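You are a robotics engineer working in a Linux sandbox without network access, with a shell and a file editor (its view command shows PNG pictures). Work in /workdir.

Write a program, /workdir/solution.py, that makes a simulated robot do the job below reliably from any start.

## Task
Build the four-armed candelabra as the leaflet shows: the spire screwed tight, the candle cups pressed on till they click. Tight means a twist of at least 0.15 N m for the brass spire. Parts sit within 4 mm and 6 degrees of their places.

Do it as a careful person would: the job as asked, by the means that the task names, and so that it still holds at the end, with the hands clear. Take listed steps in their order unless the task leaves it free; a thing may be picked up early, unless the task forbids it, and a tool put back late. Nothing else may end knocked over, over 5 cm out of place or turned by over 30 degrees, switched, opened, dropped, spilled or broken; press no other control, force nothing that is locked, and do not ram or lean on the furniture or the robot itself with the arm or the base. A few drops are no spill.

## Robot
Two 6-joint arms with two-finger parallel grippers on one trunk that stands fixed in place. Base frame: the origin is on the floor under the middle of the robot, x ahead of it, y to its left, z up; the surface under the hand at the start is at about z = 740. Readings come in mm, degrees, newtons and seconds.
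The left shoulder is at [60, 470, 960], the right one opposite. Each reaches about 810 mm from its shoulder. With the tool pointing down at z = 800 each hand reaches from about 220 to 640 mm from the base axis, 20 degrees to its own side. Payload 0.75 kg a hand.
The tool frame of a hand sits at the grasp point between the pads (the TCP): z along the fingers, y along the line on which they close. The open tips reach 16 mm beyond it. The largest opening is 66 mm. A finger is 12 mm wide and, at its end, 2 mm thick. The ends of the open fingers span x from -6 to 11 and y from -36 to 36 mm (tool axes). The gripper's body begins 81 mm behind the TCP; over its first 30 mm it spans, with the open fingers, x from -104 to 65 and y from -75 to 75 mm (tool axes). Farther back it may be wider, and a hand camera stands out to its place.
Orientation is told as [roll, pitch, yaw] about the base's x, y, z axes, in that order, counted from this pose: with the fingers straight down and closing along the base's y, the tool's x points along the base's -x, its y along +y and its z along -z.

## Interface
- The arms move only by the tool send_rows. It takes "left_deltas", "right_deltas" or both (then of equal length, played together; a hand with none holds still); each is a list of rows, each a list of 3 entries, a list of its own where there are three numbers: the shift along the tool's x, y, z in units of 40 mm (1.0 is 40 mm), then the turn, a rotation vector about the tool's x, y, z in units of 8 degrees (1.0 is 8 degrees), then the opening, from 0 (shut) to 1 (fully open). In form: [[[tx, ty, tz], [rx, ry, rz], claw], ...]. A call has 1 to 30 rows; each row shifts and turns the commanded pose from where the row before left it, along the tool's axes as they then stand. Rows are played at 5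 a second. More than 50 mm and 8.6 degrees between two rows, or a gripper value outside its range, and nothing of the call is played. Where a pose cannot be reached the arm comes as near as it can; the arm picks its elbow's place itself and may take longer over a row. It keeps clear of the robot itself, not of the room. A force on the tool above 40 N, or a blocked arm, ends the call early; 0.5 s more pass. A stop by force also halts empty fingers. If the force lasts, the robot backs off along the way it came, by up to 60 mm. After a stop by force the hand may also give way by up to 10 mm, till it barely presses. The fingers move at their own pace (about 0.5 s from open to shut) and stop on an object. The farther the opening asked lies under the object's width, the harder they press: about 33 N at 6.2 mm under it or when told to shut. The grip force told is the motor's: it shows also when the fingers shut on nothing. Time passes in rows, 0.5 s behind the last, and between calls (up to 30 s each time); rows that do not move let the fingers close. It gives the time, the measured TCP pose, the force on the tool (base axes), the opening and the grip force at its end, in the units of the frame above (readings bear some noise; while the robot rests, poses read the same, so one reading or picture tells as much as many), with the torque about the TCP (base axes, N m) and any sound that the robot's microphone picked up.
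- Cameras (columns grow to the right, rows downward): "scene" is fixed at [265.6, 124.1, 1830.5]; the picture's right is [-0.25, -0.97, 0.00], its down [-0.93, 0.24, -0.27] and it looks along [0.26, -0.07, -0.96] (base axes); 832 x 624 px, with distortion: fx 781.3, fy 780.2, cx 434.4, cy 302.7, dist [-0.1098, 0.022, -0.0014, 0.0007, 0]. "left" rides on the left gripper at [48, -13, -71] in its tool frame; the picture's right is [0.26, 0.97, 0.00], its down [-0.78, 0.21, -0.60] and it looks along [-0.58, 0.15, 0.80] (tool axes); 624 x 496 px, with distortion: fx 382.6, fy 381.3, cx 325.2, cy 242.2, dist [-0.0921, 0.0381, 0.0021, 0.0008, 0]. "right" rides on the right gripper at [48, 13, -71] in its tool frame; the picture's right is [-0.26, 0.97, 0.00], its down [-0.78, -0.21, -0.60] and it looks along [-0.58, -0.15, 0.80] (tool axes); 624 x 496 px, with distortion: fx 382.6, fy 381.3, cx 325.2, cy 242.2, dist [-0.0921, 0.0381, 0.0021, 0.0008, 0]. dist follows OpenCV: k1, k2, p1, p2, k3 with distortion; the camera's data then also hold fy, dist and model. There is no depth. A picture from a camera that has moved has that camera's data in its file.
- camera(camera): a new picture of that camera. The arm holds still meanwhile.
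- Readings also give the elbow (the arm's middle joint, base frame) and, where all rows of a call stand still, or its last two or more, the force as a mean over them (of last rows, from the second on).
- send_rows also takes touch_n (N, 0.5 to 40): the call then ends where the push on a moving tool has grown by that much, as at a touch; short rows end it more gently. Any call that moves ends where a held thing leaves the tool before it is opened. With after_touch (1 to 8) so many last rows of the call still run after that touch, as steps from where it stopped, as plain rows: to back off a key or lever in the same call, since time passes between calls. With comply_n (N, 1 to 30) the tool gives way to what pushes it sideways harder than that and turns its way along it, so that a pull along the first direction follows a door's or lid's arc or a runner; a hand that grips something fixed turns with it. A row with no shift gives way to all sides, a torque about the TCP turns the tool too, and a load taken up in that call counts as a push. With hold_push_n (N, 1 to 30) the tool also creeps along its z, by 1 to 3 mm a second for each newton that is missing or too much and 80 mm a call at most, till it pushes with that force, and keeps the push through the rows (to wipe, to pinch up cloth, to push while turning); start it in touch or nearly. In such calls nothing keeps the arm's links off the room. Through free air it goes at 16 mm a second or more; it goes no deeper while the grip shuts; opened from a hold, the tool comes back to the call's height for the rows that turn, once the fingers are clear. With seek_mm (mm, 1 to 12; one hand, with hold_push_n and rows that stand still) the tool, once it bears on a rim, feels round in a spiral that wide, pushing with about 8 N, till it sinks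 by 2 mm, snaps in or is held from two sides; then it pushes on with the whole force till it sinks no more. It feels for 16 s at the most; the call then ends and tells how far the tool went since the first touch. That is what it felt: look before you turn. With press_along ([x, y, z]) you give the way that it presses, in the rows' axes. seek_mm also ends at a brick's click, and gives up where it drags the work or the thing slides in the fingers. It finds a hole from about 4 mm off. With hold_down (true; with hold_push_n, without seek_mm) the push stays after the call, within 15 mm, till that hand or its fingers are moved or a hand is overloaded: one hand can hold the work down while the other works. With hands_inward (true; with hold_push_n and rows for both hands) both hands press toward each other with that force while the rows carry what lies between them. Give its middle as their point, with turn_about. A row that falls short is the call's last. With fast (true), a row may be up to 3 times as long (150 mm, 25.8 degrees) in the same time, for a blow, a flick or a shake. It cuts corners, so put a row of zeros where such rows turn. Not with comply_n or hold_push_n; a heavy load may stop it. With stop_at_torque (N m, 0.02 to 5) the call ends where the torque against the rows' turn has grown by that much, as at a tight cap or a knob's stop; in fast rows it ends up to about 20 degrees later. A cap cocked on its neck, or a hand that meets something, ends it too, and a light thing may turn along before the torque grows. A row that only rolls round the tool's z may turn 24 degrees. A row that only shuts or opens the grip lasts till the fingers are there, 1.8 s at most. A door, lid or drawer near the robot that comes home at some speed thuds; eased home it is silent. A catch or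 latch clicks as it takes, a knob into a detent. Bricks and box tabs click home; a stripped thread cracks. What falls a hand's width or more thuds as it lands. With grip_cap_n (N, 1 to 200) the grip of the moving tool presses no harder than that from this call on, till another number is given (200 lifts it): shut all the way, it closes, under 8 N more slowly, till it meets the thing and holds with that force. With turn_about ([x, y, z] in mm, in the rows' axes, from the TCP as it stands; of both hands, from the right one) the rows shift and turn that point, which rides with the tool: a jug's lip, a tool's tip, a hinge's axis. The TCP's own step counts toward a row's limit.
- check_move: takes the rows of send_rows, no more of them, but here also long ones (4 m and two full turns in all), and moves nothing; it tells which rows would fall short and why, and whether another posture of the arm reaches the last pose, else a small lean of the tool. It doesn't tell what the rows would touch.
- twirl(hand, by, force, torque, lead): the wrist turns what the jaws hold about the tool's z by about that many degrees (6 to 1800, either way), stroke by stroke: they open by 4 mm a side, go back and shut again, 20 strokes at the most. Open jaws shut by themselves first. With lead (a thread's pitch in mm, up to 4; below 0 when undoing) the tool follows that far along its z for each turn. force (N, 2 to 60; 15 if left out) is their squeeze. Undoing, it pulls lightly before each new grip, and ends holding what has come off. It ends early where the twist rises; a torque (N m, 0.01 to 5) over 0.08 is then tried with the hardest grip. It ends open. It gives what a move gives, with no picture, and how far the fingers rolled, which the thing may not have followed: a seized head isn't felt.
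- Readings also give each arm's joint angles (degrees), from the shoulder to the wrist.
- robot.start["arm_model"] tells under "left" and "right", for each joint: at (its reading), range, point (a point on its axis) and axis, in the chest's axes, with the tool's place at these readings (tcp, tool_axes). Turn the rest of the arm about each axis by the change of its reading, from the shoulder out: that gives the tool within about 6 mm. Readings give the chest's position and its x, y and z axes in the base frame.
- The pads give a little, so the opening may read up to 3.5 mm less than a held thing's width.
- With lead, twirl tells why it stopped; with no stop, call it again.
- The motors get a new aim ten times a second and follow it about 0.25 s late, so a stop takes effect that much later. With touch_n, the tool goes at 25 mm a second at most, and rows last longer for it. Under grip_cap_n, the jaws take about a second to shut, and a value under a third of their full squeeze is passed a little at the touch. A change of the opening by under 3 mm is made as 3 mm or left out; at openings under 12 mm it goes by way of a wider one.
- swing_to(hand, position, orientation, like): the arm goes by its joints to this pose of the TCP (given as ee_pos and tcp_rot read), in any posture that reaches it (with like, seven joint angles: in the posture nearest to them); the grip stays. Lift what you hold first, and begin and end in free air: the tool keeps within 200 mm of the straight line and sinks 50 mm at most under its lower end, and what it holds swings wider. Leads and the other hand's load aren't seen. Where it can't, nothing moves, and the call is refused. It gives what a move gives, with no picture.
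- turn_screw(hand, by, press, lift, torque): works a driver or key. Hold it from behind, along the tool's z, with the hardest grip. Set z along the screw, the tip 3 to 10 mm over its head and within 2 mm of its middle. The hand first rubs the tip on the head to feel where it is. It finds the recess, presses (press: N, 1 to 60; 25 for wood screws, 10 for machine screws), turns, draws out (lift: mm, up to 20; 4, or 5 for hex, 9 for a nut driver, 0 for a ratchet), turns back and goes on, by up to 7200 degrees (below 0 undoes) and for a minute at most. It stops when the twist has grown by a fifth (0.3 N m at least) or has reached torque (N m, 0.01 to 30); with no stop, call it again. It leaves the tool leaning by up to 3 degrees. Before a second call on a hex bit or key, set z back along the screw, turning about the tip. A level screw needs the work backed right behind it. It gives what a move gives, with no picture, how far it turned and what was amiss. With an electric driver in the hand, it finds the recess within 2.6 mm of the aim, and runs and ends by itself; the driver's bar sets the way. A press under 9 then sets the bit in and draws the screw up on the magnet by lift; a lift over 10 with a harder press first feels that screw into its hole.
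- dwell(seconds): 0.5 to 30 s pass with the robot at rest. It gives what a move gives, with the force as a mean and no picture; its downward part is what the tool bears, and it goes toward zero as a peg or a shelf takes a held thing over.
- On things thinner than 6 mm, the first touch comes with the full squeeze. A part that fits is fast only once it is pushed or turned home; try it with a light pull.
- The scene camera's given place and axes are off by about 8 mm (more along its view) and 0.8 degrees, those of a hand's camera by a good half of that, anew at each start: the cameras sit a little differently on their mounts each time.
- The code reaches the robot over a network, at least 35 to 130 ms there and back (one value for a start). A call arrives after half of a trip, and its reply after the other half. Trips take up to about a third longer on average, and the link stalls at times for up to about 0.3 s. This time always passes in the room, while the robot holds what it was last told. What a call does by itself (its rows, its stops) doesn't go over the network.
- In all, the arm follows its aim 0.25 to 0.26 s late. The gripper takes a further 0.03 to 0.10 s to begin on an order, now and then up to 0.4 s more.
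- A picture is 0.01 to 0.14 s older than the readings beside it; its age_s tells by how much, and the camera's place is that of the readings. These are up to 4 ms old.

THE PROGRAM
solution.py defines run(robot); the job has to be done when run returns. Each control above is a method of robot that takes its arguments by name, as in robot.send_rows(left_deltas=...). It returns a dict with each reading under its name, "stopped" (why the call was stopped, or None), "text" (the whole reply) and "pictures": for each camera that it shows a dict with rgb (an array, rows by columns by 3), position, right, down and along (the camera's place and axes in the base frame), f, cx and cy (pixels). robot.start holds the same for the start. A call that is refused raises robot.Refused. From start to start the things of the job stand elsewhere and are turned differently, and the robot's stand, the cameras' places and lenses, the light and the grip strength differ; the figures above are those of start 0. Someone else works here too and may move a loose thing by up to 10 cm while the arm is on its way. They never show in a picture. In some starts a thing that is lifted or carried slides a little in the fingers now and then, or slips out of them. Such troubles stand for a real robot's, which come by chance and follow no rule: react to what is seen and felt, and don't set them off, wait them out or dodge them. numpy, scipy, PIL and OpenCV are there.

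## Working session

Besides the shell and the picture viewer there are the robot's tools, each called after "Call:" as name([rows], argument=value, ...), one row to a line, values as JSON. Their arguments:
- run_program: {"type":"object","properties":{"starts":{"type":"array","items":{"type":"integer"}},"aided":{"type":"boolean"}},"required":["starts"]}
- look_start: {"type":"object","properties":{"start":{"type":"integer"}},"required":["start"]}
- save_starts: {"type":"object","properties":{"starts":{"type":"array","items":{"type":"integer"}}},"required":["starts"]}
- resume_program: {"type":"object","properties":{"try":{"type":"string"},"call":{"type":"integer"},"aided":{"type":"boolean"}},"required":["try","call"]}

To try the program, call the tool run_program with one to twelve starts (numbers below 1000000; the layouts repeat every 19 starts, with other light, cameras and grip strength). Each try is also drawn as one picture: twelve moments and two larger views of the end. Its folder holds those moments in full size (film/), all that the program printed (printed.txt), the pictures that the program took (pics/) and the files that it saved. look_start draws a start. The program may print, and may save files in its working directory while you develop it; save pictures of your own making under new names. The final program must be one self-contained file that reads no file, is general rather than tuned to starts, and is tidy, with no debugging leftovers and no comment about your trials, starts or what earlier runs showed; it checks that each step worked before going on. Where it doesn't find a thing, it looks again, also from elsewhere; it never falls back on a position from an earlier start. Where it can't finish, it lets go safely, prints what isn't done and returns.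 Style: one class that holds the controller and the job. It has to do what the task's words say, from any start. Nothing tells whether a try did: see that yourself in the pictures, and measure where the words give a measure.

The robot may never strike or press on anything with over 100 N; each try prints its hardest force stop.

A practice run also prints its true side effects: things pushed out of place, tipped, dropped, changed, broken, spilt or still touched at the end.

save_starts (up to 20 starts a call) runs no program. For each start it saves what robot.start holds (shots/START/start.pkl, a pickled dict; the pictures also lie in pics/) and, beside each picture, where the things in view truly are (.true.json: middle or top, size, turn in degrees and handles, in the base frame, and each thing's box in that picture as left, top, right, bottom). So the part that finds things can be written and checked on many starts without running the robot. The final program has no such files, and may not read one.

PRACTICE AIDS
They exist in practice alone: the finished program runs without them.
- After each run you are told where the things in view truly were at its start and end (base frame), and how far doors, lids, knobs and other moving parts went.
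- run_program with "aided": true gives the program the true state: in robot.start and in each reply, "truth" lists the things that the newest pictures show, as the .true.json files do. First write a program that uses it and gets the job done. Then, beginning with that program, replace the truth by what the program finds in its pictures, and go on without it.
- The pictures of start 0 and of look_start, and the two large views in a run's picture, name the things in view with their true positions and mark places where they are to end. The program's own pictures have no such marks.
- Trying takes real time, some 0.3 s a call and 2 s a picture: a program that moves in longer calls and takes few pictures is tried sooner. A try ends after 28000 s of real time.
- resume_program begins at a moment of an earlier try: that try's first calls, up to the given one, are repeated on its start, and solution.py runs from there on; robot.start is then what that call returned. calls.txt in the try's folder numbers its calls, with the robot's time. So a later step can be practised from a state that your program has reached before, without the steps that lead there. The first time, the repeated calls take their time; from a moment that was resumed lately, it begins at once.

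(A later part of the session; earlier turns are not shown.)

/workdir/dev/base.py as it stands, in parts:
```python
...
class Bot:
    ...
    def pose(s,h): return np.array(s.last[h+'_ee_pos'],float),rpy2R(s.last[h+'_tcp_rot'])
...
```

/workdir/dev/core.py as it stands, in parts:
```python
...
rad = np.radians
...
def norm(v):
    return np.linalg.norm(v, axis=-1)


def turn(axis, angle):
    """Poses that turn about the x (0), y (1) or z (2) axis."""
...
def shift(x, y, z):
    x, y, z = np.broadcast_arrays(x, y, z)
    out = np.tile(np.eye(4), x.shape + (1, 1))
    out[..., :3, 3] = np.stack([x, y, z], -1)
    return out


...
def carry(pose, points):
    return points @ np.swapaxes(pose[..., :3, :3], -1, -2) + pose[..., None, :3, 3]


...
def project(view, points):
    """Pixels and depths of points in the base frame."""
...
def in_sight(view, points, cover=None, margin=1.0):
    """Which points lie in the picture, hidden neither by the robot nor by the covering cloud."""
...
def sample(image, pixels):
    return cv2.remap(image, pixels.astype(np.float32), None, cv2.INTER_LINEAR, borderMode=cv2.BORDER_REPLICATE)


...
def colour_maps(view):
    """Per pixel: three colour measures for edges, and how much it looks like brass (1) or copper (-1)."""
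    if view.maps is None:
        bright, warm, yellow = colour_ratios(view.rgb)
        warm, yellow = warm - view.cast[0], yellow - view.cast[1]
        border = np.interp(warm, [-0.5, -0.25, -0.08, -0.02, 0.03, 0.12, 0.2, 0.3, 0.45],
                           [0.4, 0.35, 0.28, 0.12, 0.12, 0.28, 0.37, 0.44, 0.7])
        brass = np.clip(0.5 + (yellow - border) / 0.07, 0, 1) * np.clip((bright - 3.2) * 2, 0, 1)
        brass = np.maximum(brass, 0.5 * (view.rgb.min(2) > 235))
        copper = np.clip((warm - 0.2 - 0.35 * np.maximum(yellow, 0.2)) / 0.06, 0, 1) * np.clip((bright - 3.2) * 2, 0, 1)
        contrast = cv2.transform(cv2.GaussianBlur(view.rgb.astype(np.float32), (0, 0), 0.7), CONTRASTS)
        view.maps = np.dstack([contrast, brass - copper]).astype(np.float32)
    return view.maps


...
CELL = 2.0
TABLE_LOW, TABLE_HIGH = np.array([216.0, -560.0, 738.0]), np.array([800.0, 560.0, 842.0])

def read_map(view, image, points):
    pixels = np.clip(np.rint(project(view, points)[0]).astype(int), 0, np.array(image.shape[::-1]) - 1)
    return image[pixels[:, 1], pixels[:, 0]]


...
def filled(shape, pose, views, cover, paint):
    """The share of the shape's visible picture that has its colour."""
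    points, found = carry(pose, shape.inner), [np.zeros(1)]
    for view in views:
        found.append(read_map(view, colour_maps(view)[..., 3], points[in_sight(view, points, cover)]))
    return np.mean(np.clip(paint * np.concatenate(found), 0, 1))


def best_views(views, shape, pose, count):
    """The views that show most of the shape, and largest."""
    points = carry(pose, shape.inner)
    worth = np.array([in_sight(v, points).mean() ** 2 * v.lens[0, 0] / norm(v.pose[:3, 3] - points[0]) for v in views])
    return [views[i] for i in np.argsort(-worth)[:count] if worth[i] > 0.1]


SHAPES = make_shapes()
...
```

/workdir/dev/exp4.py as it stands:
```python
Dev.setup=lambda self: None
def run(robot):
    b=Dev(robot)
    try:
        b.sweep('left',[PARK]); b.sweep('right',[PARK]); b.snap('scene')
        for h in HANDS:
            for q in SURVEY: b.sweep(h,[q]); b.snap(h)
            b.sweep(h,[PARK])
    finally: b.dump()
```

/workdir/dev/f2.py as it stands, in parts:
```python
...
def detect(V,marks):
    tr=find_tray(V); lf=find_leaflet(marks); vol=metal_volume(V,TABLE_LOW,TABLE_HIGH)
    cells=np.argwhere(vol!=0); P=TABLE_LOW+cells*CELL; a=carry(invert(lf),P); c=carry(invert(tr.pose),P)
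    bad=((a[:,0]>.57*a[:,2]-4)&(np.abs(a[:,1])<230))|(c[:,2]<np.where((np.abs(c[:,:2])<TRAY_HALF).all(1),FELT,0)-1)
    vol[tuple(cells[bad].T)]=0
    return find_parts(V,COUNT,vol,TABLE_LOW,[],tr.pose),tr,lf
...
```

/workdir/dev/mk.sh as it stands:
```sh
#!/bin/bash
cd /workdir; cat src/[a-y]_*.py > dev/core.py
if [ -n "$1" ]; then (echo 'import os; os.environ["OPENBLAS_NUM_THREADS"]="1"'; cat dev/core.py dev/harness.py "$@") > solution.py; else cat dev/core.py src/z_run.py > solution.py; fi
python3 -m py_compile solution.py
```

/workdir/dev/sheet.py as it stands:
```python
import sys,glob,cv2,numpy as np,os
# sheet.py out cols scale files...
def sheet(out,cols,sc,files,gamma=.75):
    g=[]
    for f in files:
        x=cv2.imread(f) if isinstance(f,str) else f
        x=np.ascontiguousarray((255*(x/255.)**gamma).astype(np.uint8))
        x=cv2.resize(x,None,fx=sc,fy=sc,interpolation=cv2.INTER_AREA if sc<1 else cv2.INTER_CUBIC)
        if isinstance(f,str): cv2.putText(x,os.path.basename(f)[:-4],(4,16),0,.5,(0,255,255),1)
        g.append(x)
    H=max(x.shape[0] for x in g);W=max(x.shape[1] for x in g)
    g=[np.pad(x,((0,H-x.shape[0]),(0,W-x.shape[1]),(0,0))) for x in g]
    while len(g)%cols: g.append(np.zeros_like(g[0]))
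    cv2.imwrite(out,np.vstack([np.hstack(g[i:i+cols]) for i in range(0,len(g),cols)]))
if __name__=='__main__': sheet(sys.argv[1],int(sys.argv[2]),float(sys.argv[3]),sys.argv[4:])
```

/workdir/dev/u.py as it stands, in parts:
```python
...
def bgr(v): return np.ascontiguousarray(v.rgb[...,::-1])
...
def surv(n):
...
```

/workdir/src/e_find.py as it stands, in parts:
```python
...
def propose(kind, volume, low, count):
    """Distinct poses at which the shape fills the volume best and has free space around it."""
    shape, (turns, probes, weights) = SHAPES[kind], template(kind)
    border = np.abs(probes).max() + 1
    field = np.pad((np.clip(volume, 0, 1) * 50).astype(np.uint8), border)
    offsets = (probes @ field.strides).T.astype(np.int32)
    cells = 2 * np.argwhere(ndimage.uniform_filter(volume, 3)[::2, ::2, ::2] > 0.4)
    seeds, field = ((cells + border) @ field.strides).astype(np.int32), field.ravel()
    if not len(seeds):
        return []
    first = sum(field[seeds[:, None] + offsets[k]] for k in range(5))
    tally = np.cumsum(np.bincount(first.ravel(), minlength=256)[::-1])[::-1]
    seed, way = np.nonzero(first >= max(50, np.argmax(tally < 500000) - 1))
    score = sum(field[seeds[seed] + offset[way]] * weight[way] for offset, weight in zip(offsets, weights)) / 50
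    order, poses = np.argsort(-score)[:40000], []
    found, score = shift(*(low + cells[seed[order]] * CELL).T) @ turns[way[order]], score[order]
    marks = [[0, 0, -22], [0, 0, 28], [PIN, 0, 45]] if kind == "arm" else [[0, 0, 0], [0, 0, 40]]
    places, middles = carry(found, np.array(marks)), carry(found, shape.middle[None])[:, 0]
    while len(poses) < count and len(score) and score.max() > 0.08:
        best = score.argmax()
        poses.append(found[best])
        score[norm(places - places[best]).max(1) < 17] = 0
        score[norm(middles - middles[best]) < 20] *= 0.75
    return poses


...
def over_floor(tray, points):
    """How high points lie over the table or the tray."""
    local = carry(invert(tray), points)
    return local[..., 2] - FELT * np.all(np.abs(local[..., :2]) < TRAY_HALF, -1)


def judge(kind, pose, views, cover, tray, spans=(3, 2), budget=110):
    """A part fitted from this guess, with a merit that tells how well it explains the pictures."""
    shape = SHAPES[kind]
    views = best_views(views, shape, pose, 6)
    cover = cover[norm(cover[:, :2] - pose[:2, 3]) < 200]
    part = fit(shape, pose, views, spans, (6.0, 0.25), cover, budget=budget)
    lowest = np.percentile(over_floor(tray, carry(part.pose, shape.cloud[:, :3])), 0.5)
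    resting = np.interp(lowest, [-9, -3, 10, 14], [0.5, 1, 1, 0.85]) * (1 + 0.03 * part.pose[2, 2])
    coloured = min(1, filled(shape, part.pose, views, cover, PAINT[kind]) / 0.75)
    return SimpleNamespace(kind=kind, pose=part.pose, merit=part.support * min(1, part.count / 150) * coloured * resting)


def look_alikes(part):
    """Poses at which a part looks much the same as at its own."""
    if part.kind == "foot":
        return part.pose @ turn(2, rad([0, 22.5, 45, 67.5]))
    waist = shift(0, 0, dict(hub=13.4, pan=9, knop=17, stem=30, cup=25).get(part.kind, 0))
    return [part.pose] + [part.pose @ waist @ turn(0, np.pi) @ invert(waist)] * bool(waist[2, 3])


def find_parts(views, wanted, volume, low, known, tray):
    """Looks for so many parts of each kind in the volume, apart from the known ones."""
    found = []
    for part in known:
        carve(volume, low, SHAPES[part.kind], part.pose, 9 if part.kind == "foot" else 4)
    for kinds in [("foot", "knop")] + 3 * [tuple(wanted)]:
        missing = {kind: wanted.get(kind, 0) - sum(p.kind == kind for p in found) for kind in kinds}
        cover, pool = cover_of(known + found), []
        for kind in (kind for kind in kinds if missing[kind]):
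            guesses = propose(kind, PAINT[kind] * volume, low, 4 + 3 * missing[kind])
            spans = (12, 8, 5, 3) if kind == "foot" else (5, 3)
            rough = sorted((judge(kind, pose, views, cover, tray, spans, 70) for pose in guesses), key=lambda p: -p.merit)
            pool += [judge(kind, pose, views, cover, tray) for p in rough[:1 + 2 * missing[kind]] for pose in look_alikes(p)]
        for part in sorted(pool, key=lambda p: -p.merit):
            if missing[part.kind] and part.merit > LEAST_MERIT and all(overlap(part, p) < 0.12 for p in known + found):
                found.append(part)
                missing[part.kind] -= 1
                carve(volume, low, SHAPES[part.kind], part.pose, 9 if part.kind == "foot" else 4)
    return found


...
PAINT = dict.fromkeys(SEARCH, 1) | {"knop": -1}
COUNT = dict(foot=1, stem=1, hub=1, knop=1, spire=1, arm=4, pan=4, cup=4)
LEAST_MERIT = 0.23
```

View /workdir/view/a.png

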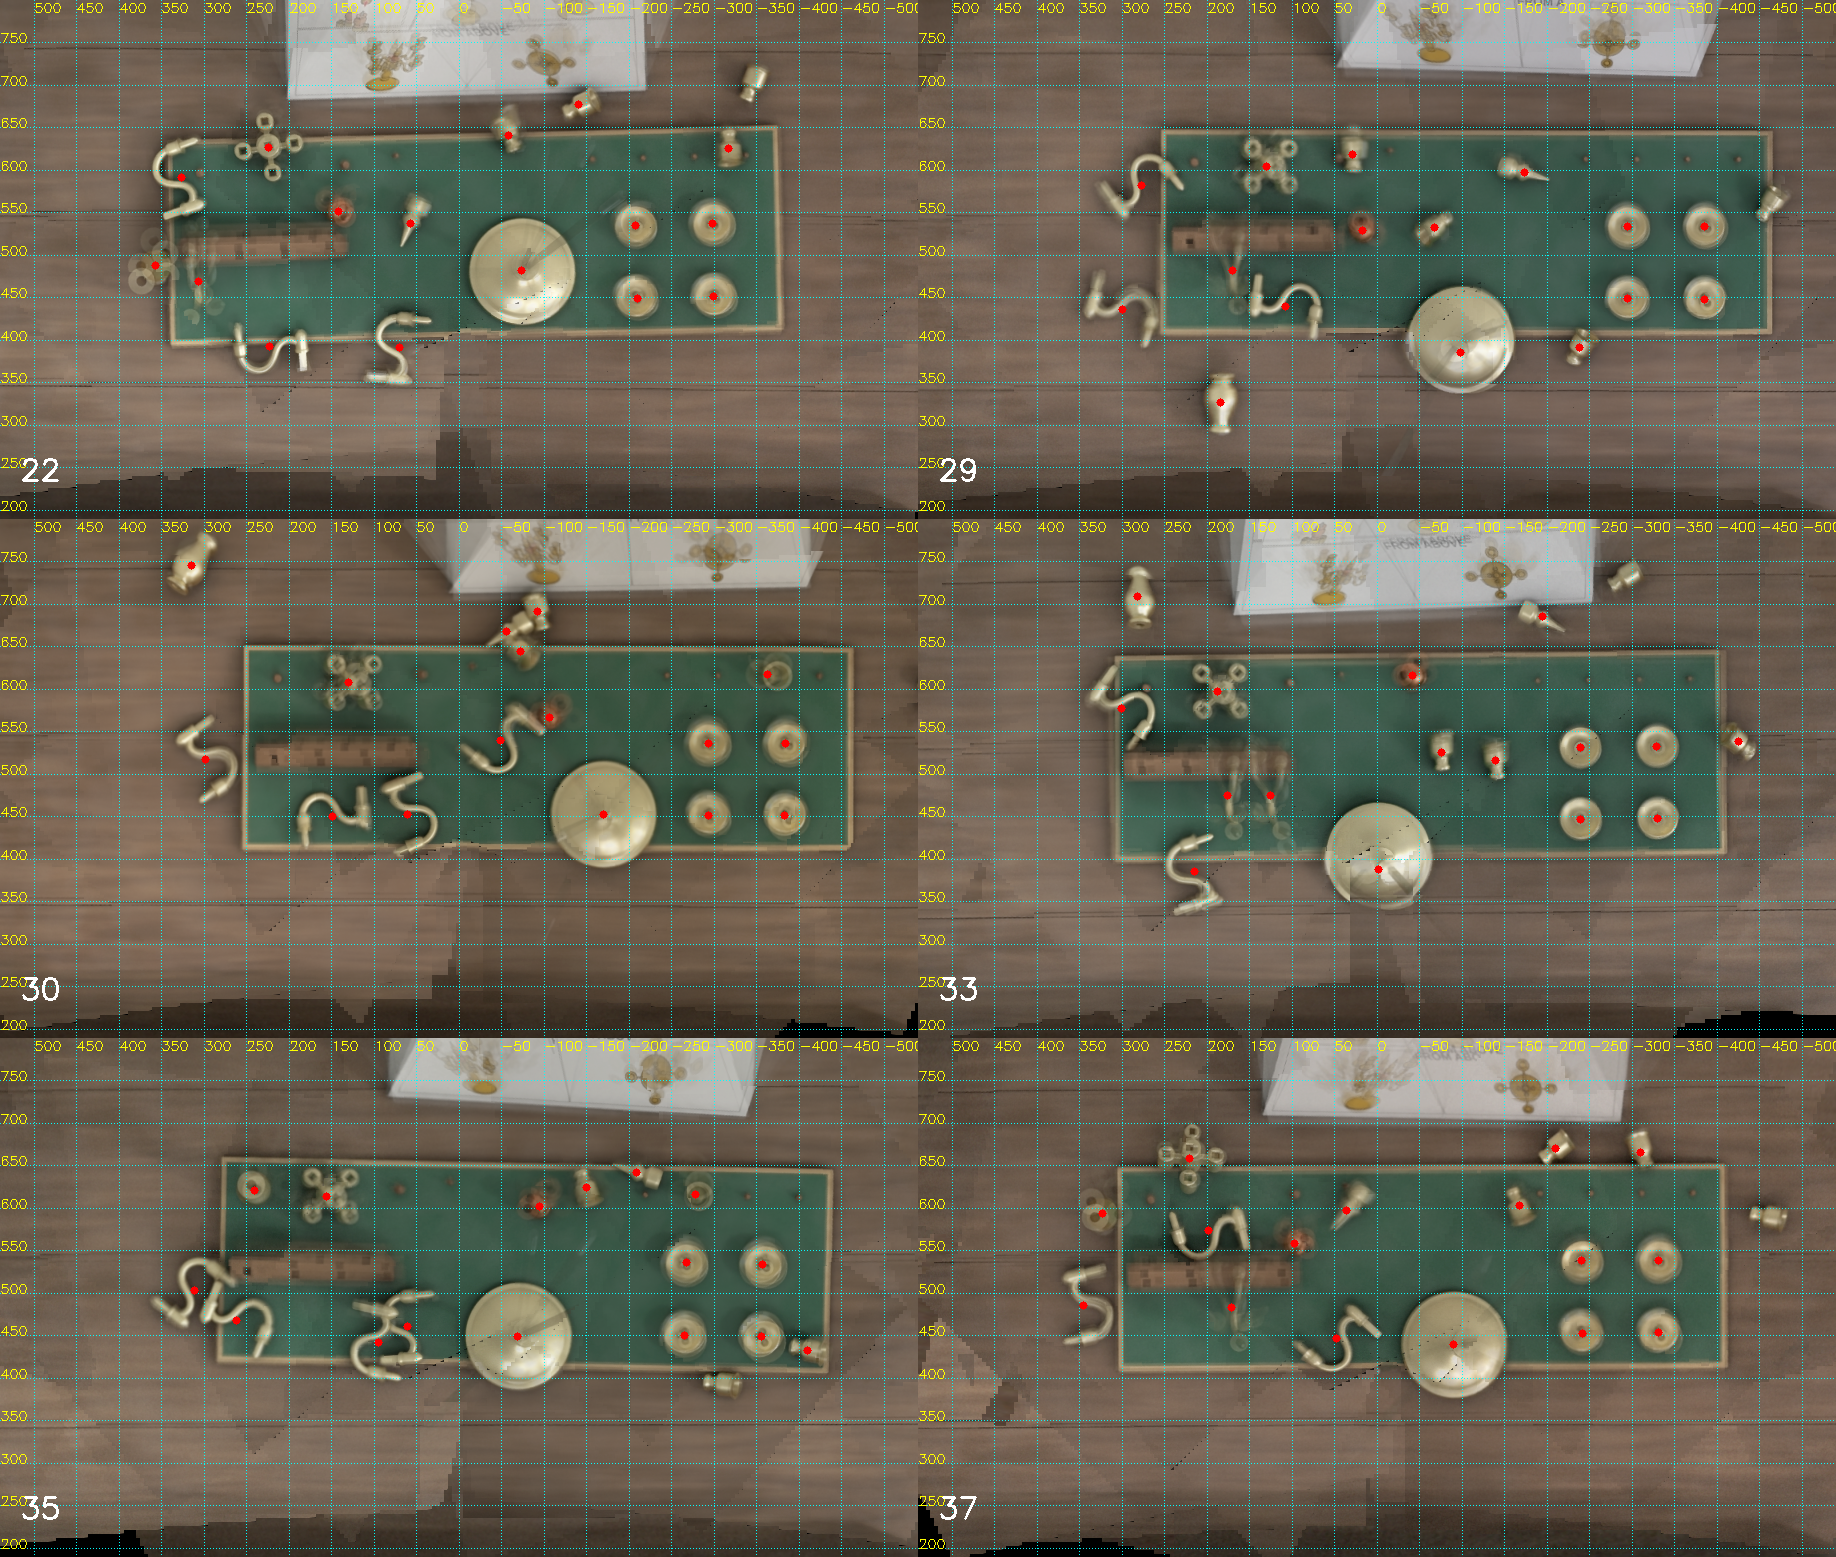

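```bash
cd /workdir && cat > dev/f4.py <<'E'
from u import *
ims=[]
for n,p in ((22,(710,-343,753)),(29,(560,-462,755)),(33,(733,-290,750)),(37,(590,-457,755)),(35,(392,-305,755))):
    L,b=surv(n); V=L['views']; T=shift(*p)@shift(0,0,-19)
    for v in best_views(V,SHAPES['cup'],T,4):
        c,d=project(v,np.array([p],float)); r=int(32*v.lens[0,0]/d[0]); x,y=c[0].astype(int)
        a=cv2.getRectSubPix(bgr(v),(2*r,2*r),(float(x),float(y))); m=cv2.getRectSubPix(colour_maps(v)[...,3].copy(),(2*r,2*r),(float(x),float(y)))
        ims+=[cv2.resize(a,(160,160)),cv2.resize(np.dstack([np.clip(m,0,1)*255]*2+[np.abs(m)*255]).astype(np.uint8),(160,160))]
sheet('/tmp/x.png',8,1,ims,gamma=1); a=cv2.imread('/tmp/x.png'); L,b=surv(30); s=bgr(L['views'][0]); s=(255*(s/255)**.7).astype(np.uint8)
cv2.imwrite('view/a.png',np.hstack([a,np.pad(s,((0,176),(0,0),(0,0)))]))
E
python3 dev/f4.py
```

```text
(no output)
```

View /workdir/view/a.png

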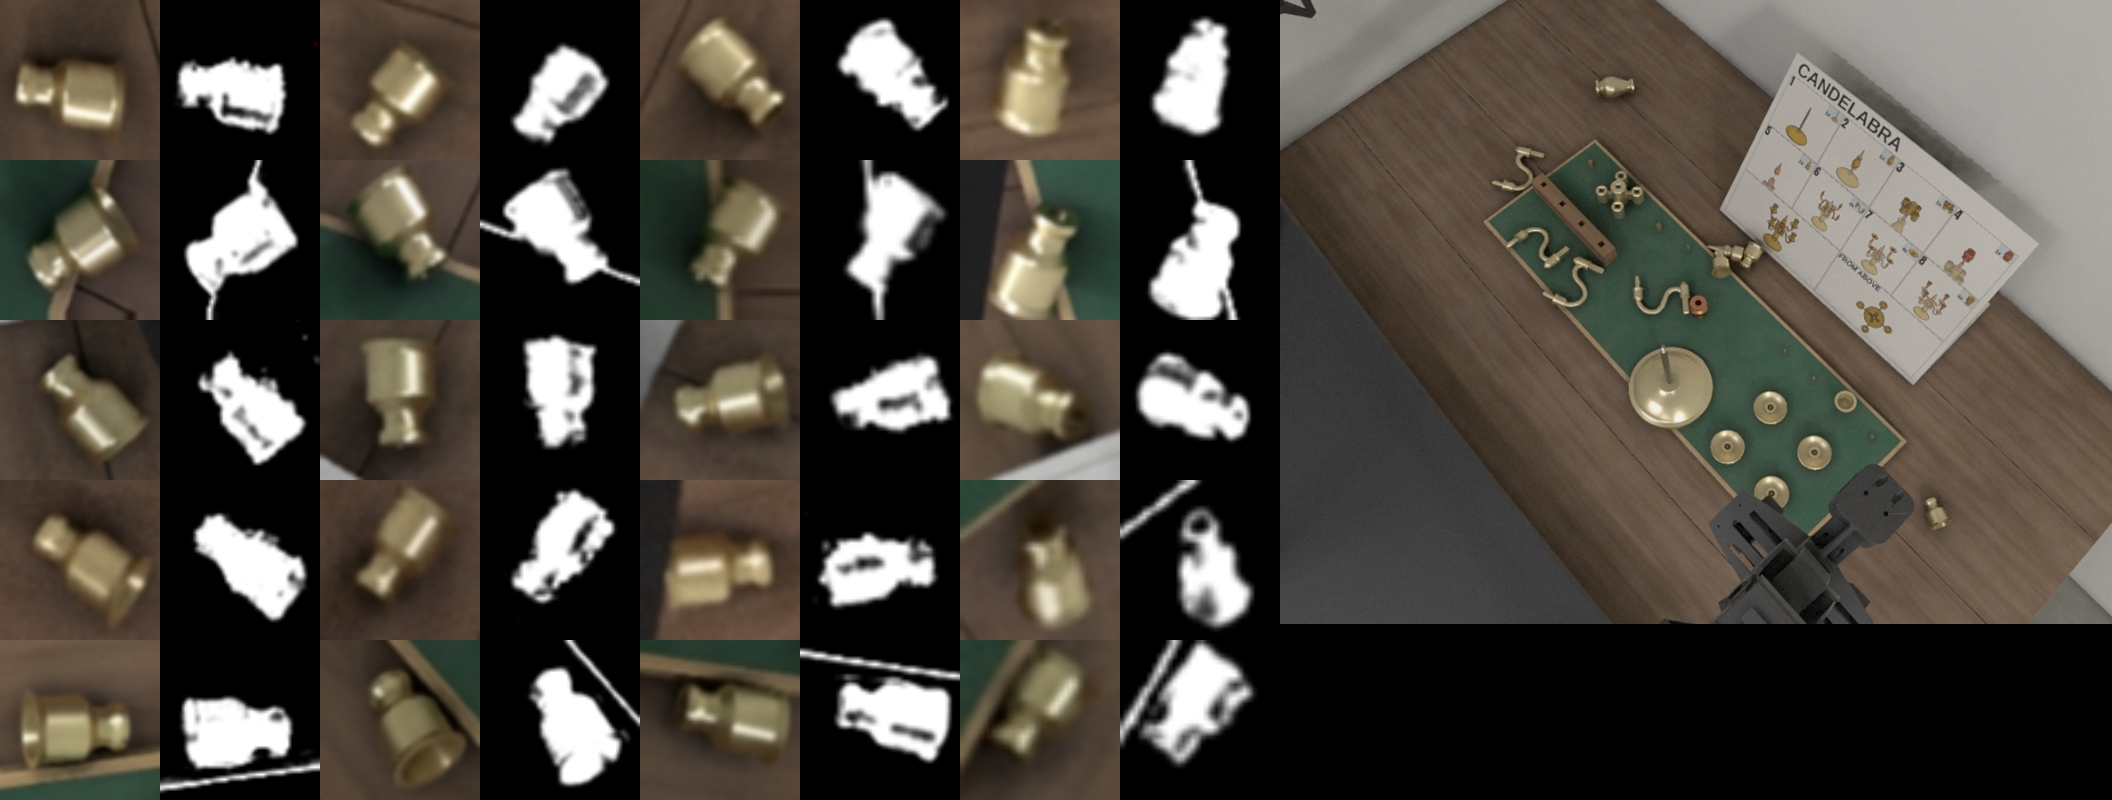

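```bash
cd /workdir && python3 - <<'E'
s=open('src/d_fit.py').read()
s=s.replace("""        contrast = cv2.transform(""","""        disc = cv2.getStructuringElement(cv2.MORPH_ELLIPSE, (11, 11))
        brass = np.where(bright > 4.9, cv2.morphologyEx(brass, cv2.MORPH_CLOSE, disc), brass)
        contrast = cv2.transform(""")
open('src/d_fit.py','w').write(s)
s=open('src/e_find.py').read()
s=s.replace("np.array([216.0, -560.0, 738.0]), np.array([800.0, 560.0, 842.0])","np.array([216.0, -680.0, 734.0]), np.array([824.0, 600.0, 846.0])")
s=s.replace("""        found.append(read_map(view, colour_maps(view)[..., 3], points[in_sight(view, points, cover)]))
    return np.mean(np.clip(paint * np.concatenate(found), 0, 1))""","""        around = project(view, points[in_sight(view, points, cover)])[0][:, None] + [[-1.5, 0], [1.5, 0], [0, 1.5], [0, -1.5]]
        found += [(paint * sample(colour_maps(view), around)[..., 3]).max(1)] if len(around) else []
    return np.mean(np.clip(np.concatenate(found), 0, 1))""")
open('src/e_find.py','w').write(s)
E
dev/mk.sh dev/exp4.py; (python3 dev/f2.py 22 29 30 31  & python3 dev/f2.py 33 35 37 24; wait)
cat > dev/f5.py <<'E'
from f2 import *
import core
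j=core.judge
def jj(kind,pose,*a,**k):
    r=j(kind,pose,*a,**k)
    if kind==sys.argv[2] and norm(r.pose[:2,3]-eval(sys.argv[3]))<40: print(pose[:3,3],pose[:3,2]*57,'->',r.pose[:3,3],r.pose[:3,2]*57,round(r.merit,2))
    return r
core.judge=jj
L,b=surv(int(sys.argv[1])); detect(L['views'],L['marks'])
E
python3 dev/f5.py 31 foot 436,34 | head -20
```

```text
33 19s n=16 [-5.6  6.3 -3.9] fo31y1 st36 hu39 kn47 sp55 ar51 ar45!5 ar42 ar36 pa66 pa65 pa65 pa61 cu37 cu37 cu36
22 21s n=16 [ 2.  -1.9  1.6] fo34y-3 st46 hu45 kn46 sp59 ar50 ar49 ar47 ar45 pa57 pa54 pa50 pa50 cu37 cu36 cu27
35 20s n=17 [1.1 3.5 5.1] fo35y3 st46 hu41 kn51 sp48 ar48 ar48 ar48 ar46 pa64 pa63 pa62 pa57 cu52 cu37 cu32!99 cu30
29 18s n=17 [-1.8 -0.4  0.3] fo39y-0 st42 hu41 kn49 sp59 ar53 ar52 ar49 ar38 pa68 pa66 pa64 pa55 cu35 cu34 cu34 cu28!99
37 21s n=16 [0.3 1.3 4. ] fo27!6y-11 st48 hu33 kn42 sp52 ar52 ar47 ar43 ar32 pa58 pa56 pa53 pa48 cu35 cu35 cu29
30 26s n=14 [ 1.4 -0.5  4. ] fo27!8y6 st39 hu39 kn44 sp23!42 ar55 ar54 ar51 pa56 pa56 pa52 pa49 cu47 cu29
24 18s n=17 [  9.2 -10.    1.6] fo29!10y-14 st39 hu30!6 kn41 sp51 ar45 ar39 ar38 ar38 pa57!7 pa56!5 pa55!7 pa49!6 cu41!6 cu36!7 cu33!79 cu29
31 20s n=16 [-2.5  0.  -1.6] fo28y2 st36 hu43 kn41 sp49 ar53 ar49 ar40 ar35 pa62 pa59 pa59 pa57 cu36 cu31 cu28
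[435.4  31.1 750. ] [ 2.1  3.3 56.9] -> [433.9  32.2 750.3] [ 0.3 -0.  57. ] 0.27
[429.9  36.  758.6] [-6.9 14.1 54.8] -> [433.1  33.7 752.5] [-5.6 11.5 55.5] 0.09
[448.9  34.9 754.3] [11.2  3.9 55.8] -> [437.8  35.1 753.8] [16.7  3.5 54.4] 0.05
[428.4  32.7 750.6] [-15.5  -2.4  54.8] -> [434.4  32.5 745.9] [-13.7  -1.5  55.3] 0.08
[442.9  23.2 754.3] [  3.8 -11.2  55.8] -> [434.8  31.1 750.9] [  6.8 -13.2  55. ] 0.05
[441.7  44.3 754.6] [ 8.3 13.3 54.8] -> [436.2  36.9 753. ] [ 9.9 11.5 54.9] 0.05
[434.1  26.6 758.3] [-7.5 -9.2 55.8] -> [433.5  31.9 750.4] [ -6.1 -10.   55.8] 0.09
[433.9  32.2 750.3] [ 0.3 -0.  57. ] -> [433.9  32.2 750.3] [ 0.3 -0.  57. ] 0.28
[433.9  32.2 750.3] [ 0.3 -0.  57. ] -> [433.9  32.2 750.3] [ 0.2 -0.  57. ] 0.28
[433.9  32.2 750.3] [ 0.3 -0.  57. ] -> [433.9  32.2 750.3] [ 0.3 -0.1 57. ] 0.23
[433.9  32.2 750.3] [ 0.3 -0.  57. ] -> [433.9  32.3 750.3] [ 0.3 -0.  57. ] 0.27
[433.1  33.7 752.5] [-5.6 11.5 55.5] -> [433.1  33.6 752.4] [-5.  10.3 55.8] 0.11
[433.1  33.7 752.5] [-5.6 11.5 55.5] -> [433.1  33.7 752.6] [-5.4  9.3 56. ] 0.13
[433.1  33.7 752.5] [-5.6 11.5 55.5] -> [433.1  33.5 752. ] [-6.1 10.2 55.7] 0.11
[433.1  33.7 752.5] [-5.6 11.5 55.5] -> [433.1  33.6 751.7] [-5.7 10.  55.8] 0.11
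[433.5  31.9 750.4] [ -6.1 -10.   55.8] -> [433.8  31.9 749.4] [-6.4 -9.8 55.8] 0.08
[433.5  31.9 750.4] [ -6.1 -10.   55.8] -> [433.8  31.9 749.4] [ -6.2 -10.   55.8] 0.08
[433.5  31.9 750.4] [ -6.1 -10.   55.8] -> [433.7  32.  749.5] [-6.5 -9.5 55.8] 0.08
[433.5  31.9 750.4] [ -6.1 -10.   55.8] -> [433.7  32.  749.5] [-6.2 -9.2 55.9] 0.08
```

```bash
cd /workdir && (python3 dev/f5.py 22 cup 710,-343 | head -8; echo; python3 dev/f5.py 37 cup 590,-457 | head -8) > /tmp/a.txt & cd /workdir; (python3 dev/f5.py 33 cup 733,-290 | head -8; echo;  python3 dev/f5.py 30 spire 667,-56 | head -8) > /tmp/b.txt; wait; cat /tmp/a.txt; echo; cat /tmp/b.txt
```

```text
[ 720.  -361.6  752.3] [-31.   45.5  14.8] -> [ 719.  -359.2  752.9] [-34.   40.6  20.9] 0.1
[ 720.  -361.6  752.3] [-31.   45.5  14.8] -> [ 719.  -359.2  752.9] [-34.   40.6  20.9] 0.1
[ 719.  -359.2  752.9] [-34.   40.6  20.9] -> [ 718.6 -358.4  754.8] [-35.5  39.8  20. ] 0.11
[ 689.2 -323.5  771.2] [ 34.  -40.6 -20.9] -> [ 688.7 -321.7  772.3] [ 32.3 -42.8 -19.5] 0.12
[ 720.  -361.6  752.3] [-31.   45.5  14.8] -> [ 719.  -359.2  752.9] [-34.   40.6  20.9] 0.1
[ 719.  -359.2  752.9] [-34.   40.6  20.9] -> [ 718.6 -358.4  754.8] [-35.5  39.8  20. ] 0.11
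[ 689.2 -323.5  771.2] [ 34.  -40.6 -20.9] -> [ 688.7 -321.7  772.3] [ 32.3 -42.8 -19.5] 0.12

[ 588.5 -439.   763.7] [  9.1 -54.3 -14.8] -> [ 588.4 -440.6  763.2] [  3.5 -54.9 -14.8] 0.19
[ 588.4 -440.6  763.2] [  3.5 -54.9 -14.8] -> [ 588.7 -441.   763.6] [  2.4 -54.8 -15.6] 0.21
[ 591.4 -488.8  750.3] [-3.5 54.9 14.8] -> [ 589.5 -489.   755.4] [-3.7 55.7 11.4] 0.14
[ 588.5 -439.   763.7] [  9.1 -54.3 -14.8] -> [ 588.4 -440.6  763.2] [  3.5 -54.9 -14.8] 0.19
[ 588.4 -440.6  763.2] [  3.5 -54.9 -14.8] -> [ 588.7 -441.   763.6] [  2.4 -54.8 -15.6] 0.21
[ 591.4 -488.8  750.3] [-3.5 54.9 14.8] -> [ 589.5 -489.   755.4] [-3.7 55.7 11.4] 0.14
[ 588.5 -439.   763.7] [  9.1 -54.3 -14.8] -> [ 588.4 -440.6  763.2] [  3.5 -54.9 -14.8] 0.19
[ 588.4 -440.6  763.2] [  3.5 -54.9 -14.8] -> [ 588.7 -441.   763.6] [  2.4 -54.8 -15.6] 0.21


[675. -92. 754.] [57.  0.  0.] -> [673.1 -92.3 756.9] [56.9 -3.1 -0.7] 0.12
```

```bash
cd /workdir && python3 - <<'E'
s=open('src/e_find.py').read()
s=s.replace("""    return SimpleNamespace(kind=kind, pose=part.pose, merit=part.support * min(1, part.count / 150) * coloured * resting)
""","""    merit = part.support / USUAL_SUPPORT[kind] * min(1, part.count / 150) * coloured * resting
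    return SimpleNamespace(kind=kind, pose=part.pose, merit=merit)


def rested(kind, pose, tray):
    \"\"\"The pose moved up or down onto the floor.\"\"\"
    return shift(0, 0, -np.percentile(over_floor(tray, carry(pose, SHAPES[kind].cloud[:, :3])), 0.3)) @ pose
""")
s=s.replace("""    for kinds in [("foot", "knop")] + 3 * [tuple(wanted)]:
""","""    for kinds, effort, least in [(("foot", "knop"), 5, 0.7), (wanted, 4, 0.75), (wanted, 16, 0.7), (wanted, 40, LEAST_MERIT)]:
""")
s=s.replace("""            guesses = propose(kind, PAINT[kind] * volume, low, 4 + 3 * missing[kind])
""","""            guesses = propose(kind, PAINT[kind] * volume, low, effort + 3 * missing[kind])
""")
s=s.replace("""            pool += [judge(kind, pose, views, cover, tray) for p in rough[:1 + 2 * missing[kind]] for pose in look_alikes(p)]
""","""            fine = [judge(kind, pose, views, cover, tray) for p in rough[:effort // 4 + 2 * missing[kind]] for pose in look_alikes(p)]
            fine = sorted(fine, key=lambda p: -p.merit)
            pool += fine + [judge(kind, rested(kind, p.pose, tray), views, cover, tray, (3, 3, 2)) for p in fine[:2 * missing[kind]]]
""")
s=s.replace("part.merit > LEAST_MERIT and","part.merit > least and")
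s=s.replace("LEAST_MERIT = 0.23","USUAL_SUPPORT = dict(foot=0.35, stem=0.46, hub=0.42, knop=0.44, spire=0.5, arm=0.46, pan=0.55, cup=0.35)\nLEAST_MERIT = 0.55")
s=s.replace("score[norm(places - places[best]).max(1) < 17] = 0","score[norm(places - places[best]).max(1) < 12] = 0").replace("*= 0.75\n","*= 0.85\n")
s=s.replace("""    if part.kind == "foot":
        return part.pose @ turn(2, rad([0, 22.5, 45, 67.5]))""","""    if part.kind == "foot":
        return part.pose @ turn(2, rad([0, 22.5, 45, 67.5]))""")
open('src/e_find.py','w').write(s)
E
dev/mk.sh dev/exp4.py; (python3 dev/f2.py 22 29 30 31 19 20 21 23 25 26 & python3 dev/f2.py 33 35 37 24 27 28 32 34 36; wait)
```

```text
33 22s n=17 [-5.6  6.2 -4. ] fo91y1 st80 hu94 kn107 sp110 ar111 ar98!5 ar91 ar79 pa121 pa119 pa118 pa112 cu108 cu106 cu102 cu76!99
22 25s n=17 [ 2.  -2.   1.7] fo97y-3 st100 hu108 kn106 sp117 ar109 ar107 ar103 ar98 pa103 pa99 pa91 pa90 cu107 cu105 cu76 cu96!82
35 20s n=17 [1.1 3.5 5.1] fo99y3 st99 hu98 kn116 sp97 ar106 ar105 ar105 ar100 pa117 pa115 pa113 pa103 cu149 cu105 cu100!99 cu87
29 20s n=17 [-1.8 -0.4  0.3] fo112y-0 st91 hu97 kn112 sp119 ar114 ar113 ar108 ar84 pa124 pa120 pa116 pa100 cu104 cu100 cu98 cu81!99
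37 28s n=17 [0.3 1.3 3.9] fo86!5y-2 st104 hu81 kn96 sp105 ar114 ar103 ar93 ar70 pa106 pa102 pa97 pa87 cu101 cu99 cu84 cu77
30 34s n=17 [ 1.4 -0.4  4. ] fo86!6y-30 st86 hu93 kn101 sp93 ar119 ar118 ar112 ar114 pa102 pa102 pa94 pa90 cu136 cu84 cu95!99 cu94
24 24s n=17 [  9.  -10.    1.6] fo84!9y-19 st85 hu77!6 kn93 sp103 ar97 ar84 ar83 ar83 pa103!7 pa102!5 pa100!7 pa89!6 cu117!5 cu103!7 cu96!79 cu82
31 23s n=17 [-2.5  0.  -1.7] fo80y2 st78 hu103 kn94 sp98 ar117 ar108 ar87 ar75 pa112 pa109 pa107 pa103 cu104 cu88 cu82 cu78!99
27 21s n=17 [ 0.2 -3.9  0.5] fo73y-30 st107 hu106 kn90 sp92 ar115 ar112 ar105 ar85 pa105!6 pa99!6 pa95 pa94 cu114!99 cu97 cu90!7 cu90
19 25s n=17 [ 1.2 -3.3  4.3] fo85y-7 st115 hu114 kn107 sp110 ar111 ar111 ar104 ar104 pa115 pa111 pa109 pa102 cu134 cu124!99 cu106 cu100
28 22s n=17 [-6.8 -0.8 -3.3] fo90y-4 st115 hu112 kn112 sp120 ar118 ar104 ar98 ar93 pa111 pa107 pa106 pa105 cu107!99 cu96 cu92 cu89
20 26s n=17 [ 0.6 -4.   4.9] fo95y-5 st106 hu127 kn105 sp103 ar128 ar121 ar116 ar95 pa111 pa107 pa106 pa106 cu123 cu118!51 cu98 cu88
32 25s n=17 [ 2.9 -2.3  4. ] fo101y-5 st103 hu101 kn106 sp86 ar120 ar113 ar111 ar87 pa104 pa104 pa100 pa98 cu118 cu105 cu99!99 cu95
21 25s n=17 [-5.3  2.7 -2.1] fo98y-2 st108 hu90 kn102 sp101 ar113 ar112 ar106 ar99 pa111 pa107 pa107 pa106 cu109 cu105!99 cu99 cu98
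34 20s n=17 [1.4 4.3 1.3] fo88y-6 st100 hu120 kn109 sp106 ar114 ar113 ar104 ar89 pa105 pa101 pa99 pa99 cu119 cu114 cu93 cu89!99
23 23s n=17 [-1.5 -2.  -3.2] fo90y-0 st116 hu112 kn97 sp93 ar114 ar109 ar82 ar79 pa100 pa100 pa100 pa97 cu127 cu99 cu90 cu87!86
36 22s n=17 [ 3.  -9.4  0.6] fo105y3 st91 hu97!6 kn101 sp94 ar112!7 ar111!6 ar94 ar91!6 pa109!6 pa107 pa99!5 pa96!6 cu114!7 cu100!99 cu95 cu89
25 25s n=17 [ 0.2 -0.7  1.6] fo83y-28 st85 hu96 kn93 sp88 ar98 ar95 ar94 ar84 pa105 pa98 pa98 pa95 cu115 cu88!99 cu77 cu102
26 22s n=17 [-1.   1.4 -1.9] fo110y-1 st100 hu95 kn105 sp108 ar114 ar111 ar102 ar99 pa107 pa102 pa98 pa95 cu113!99 cu104 cu98 cu81
```

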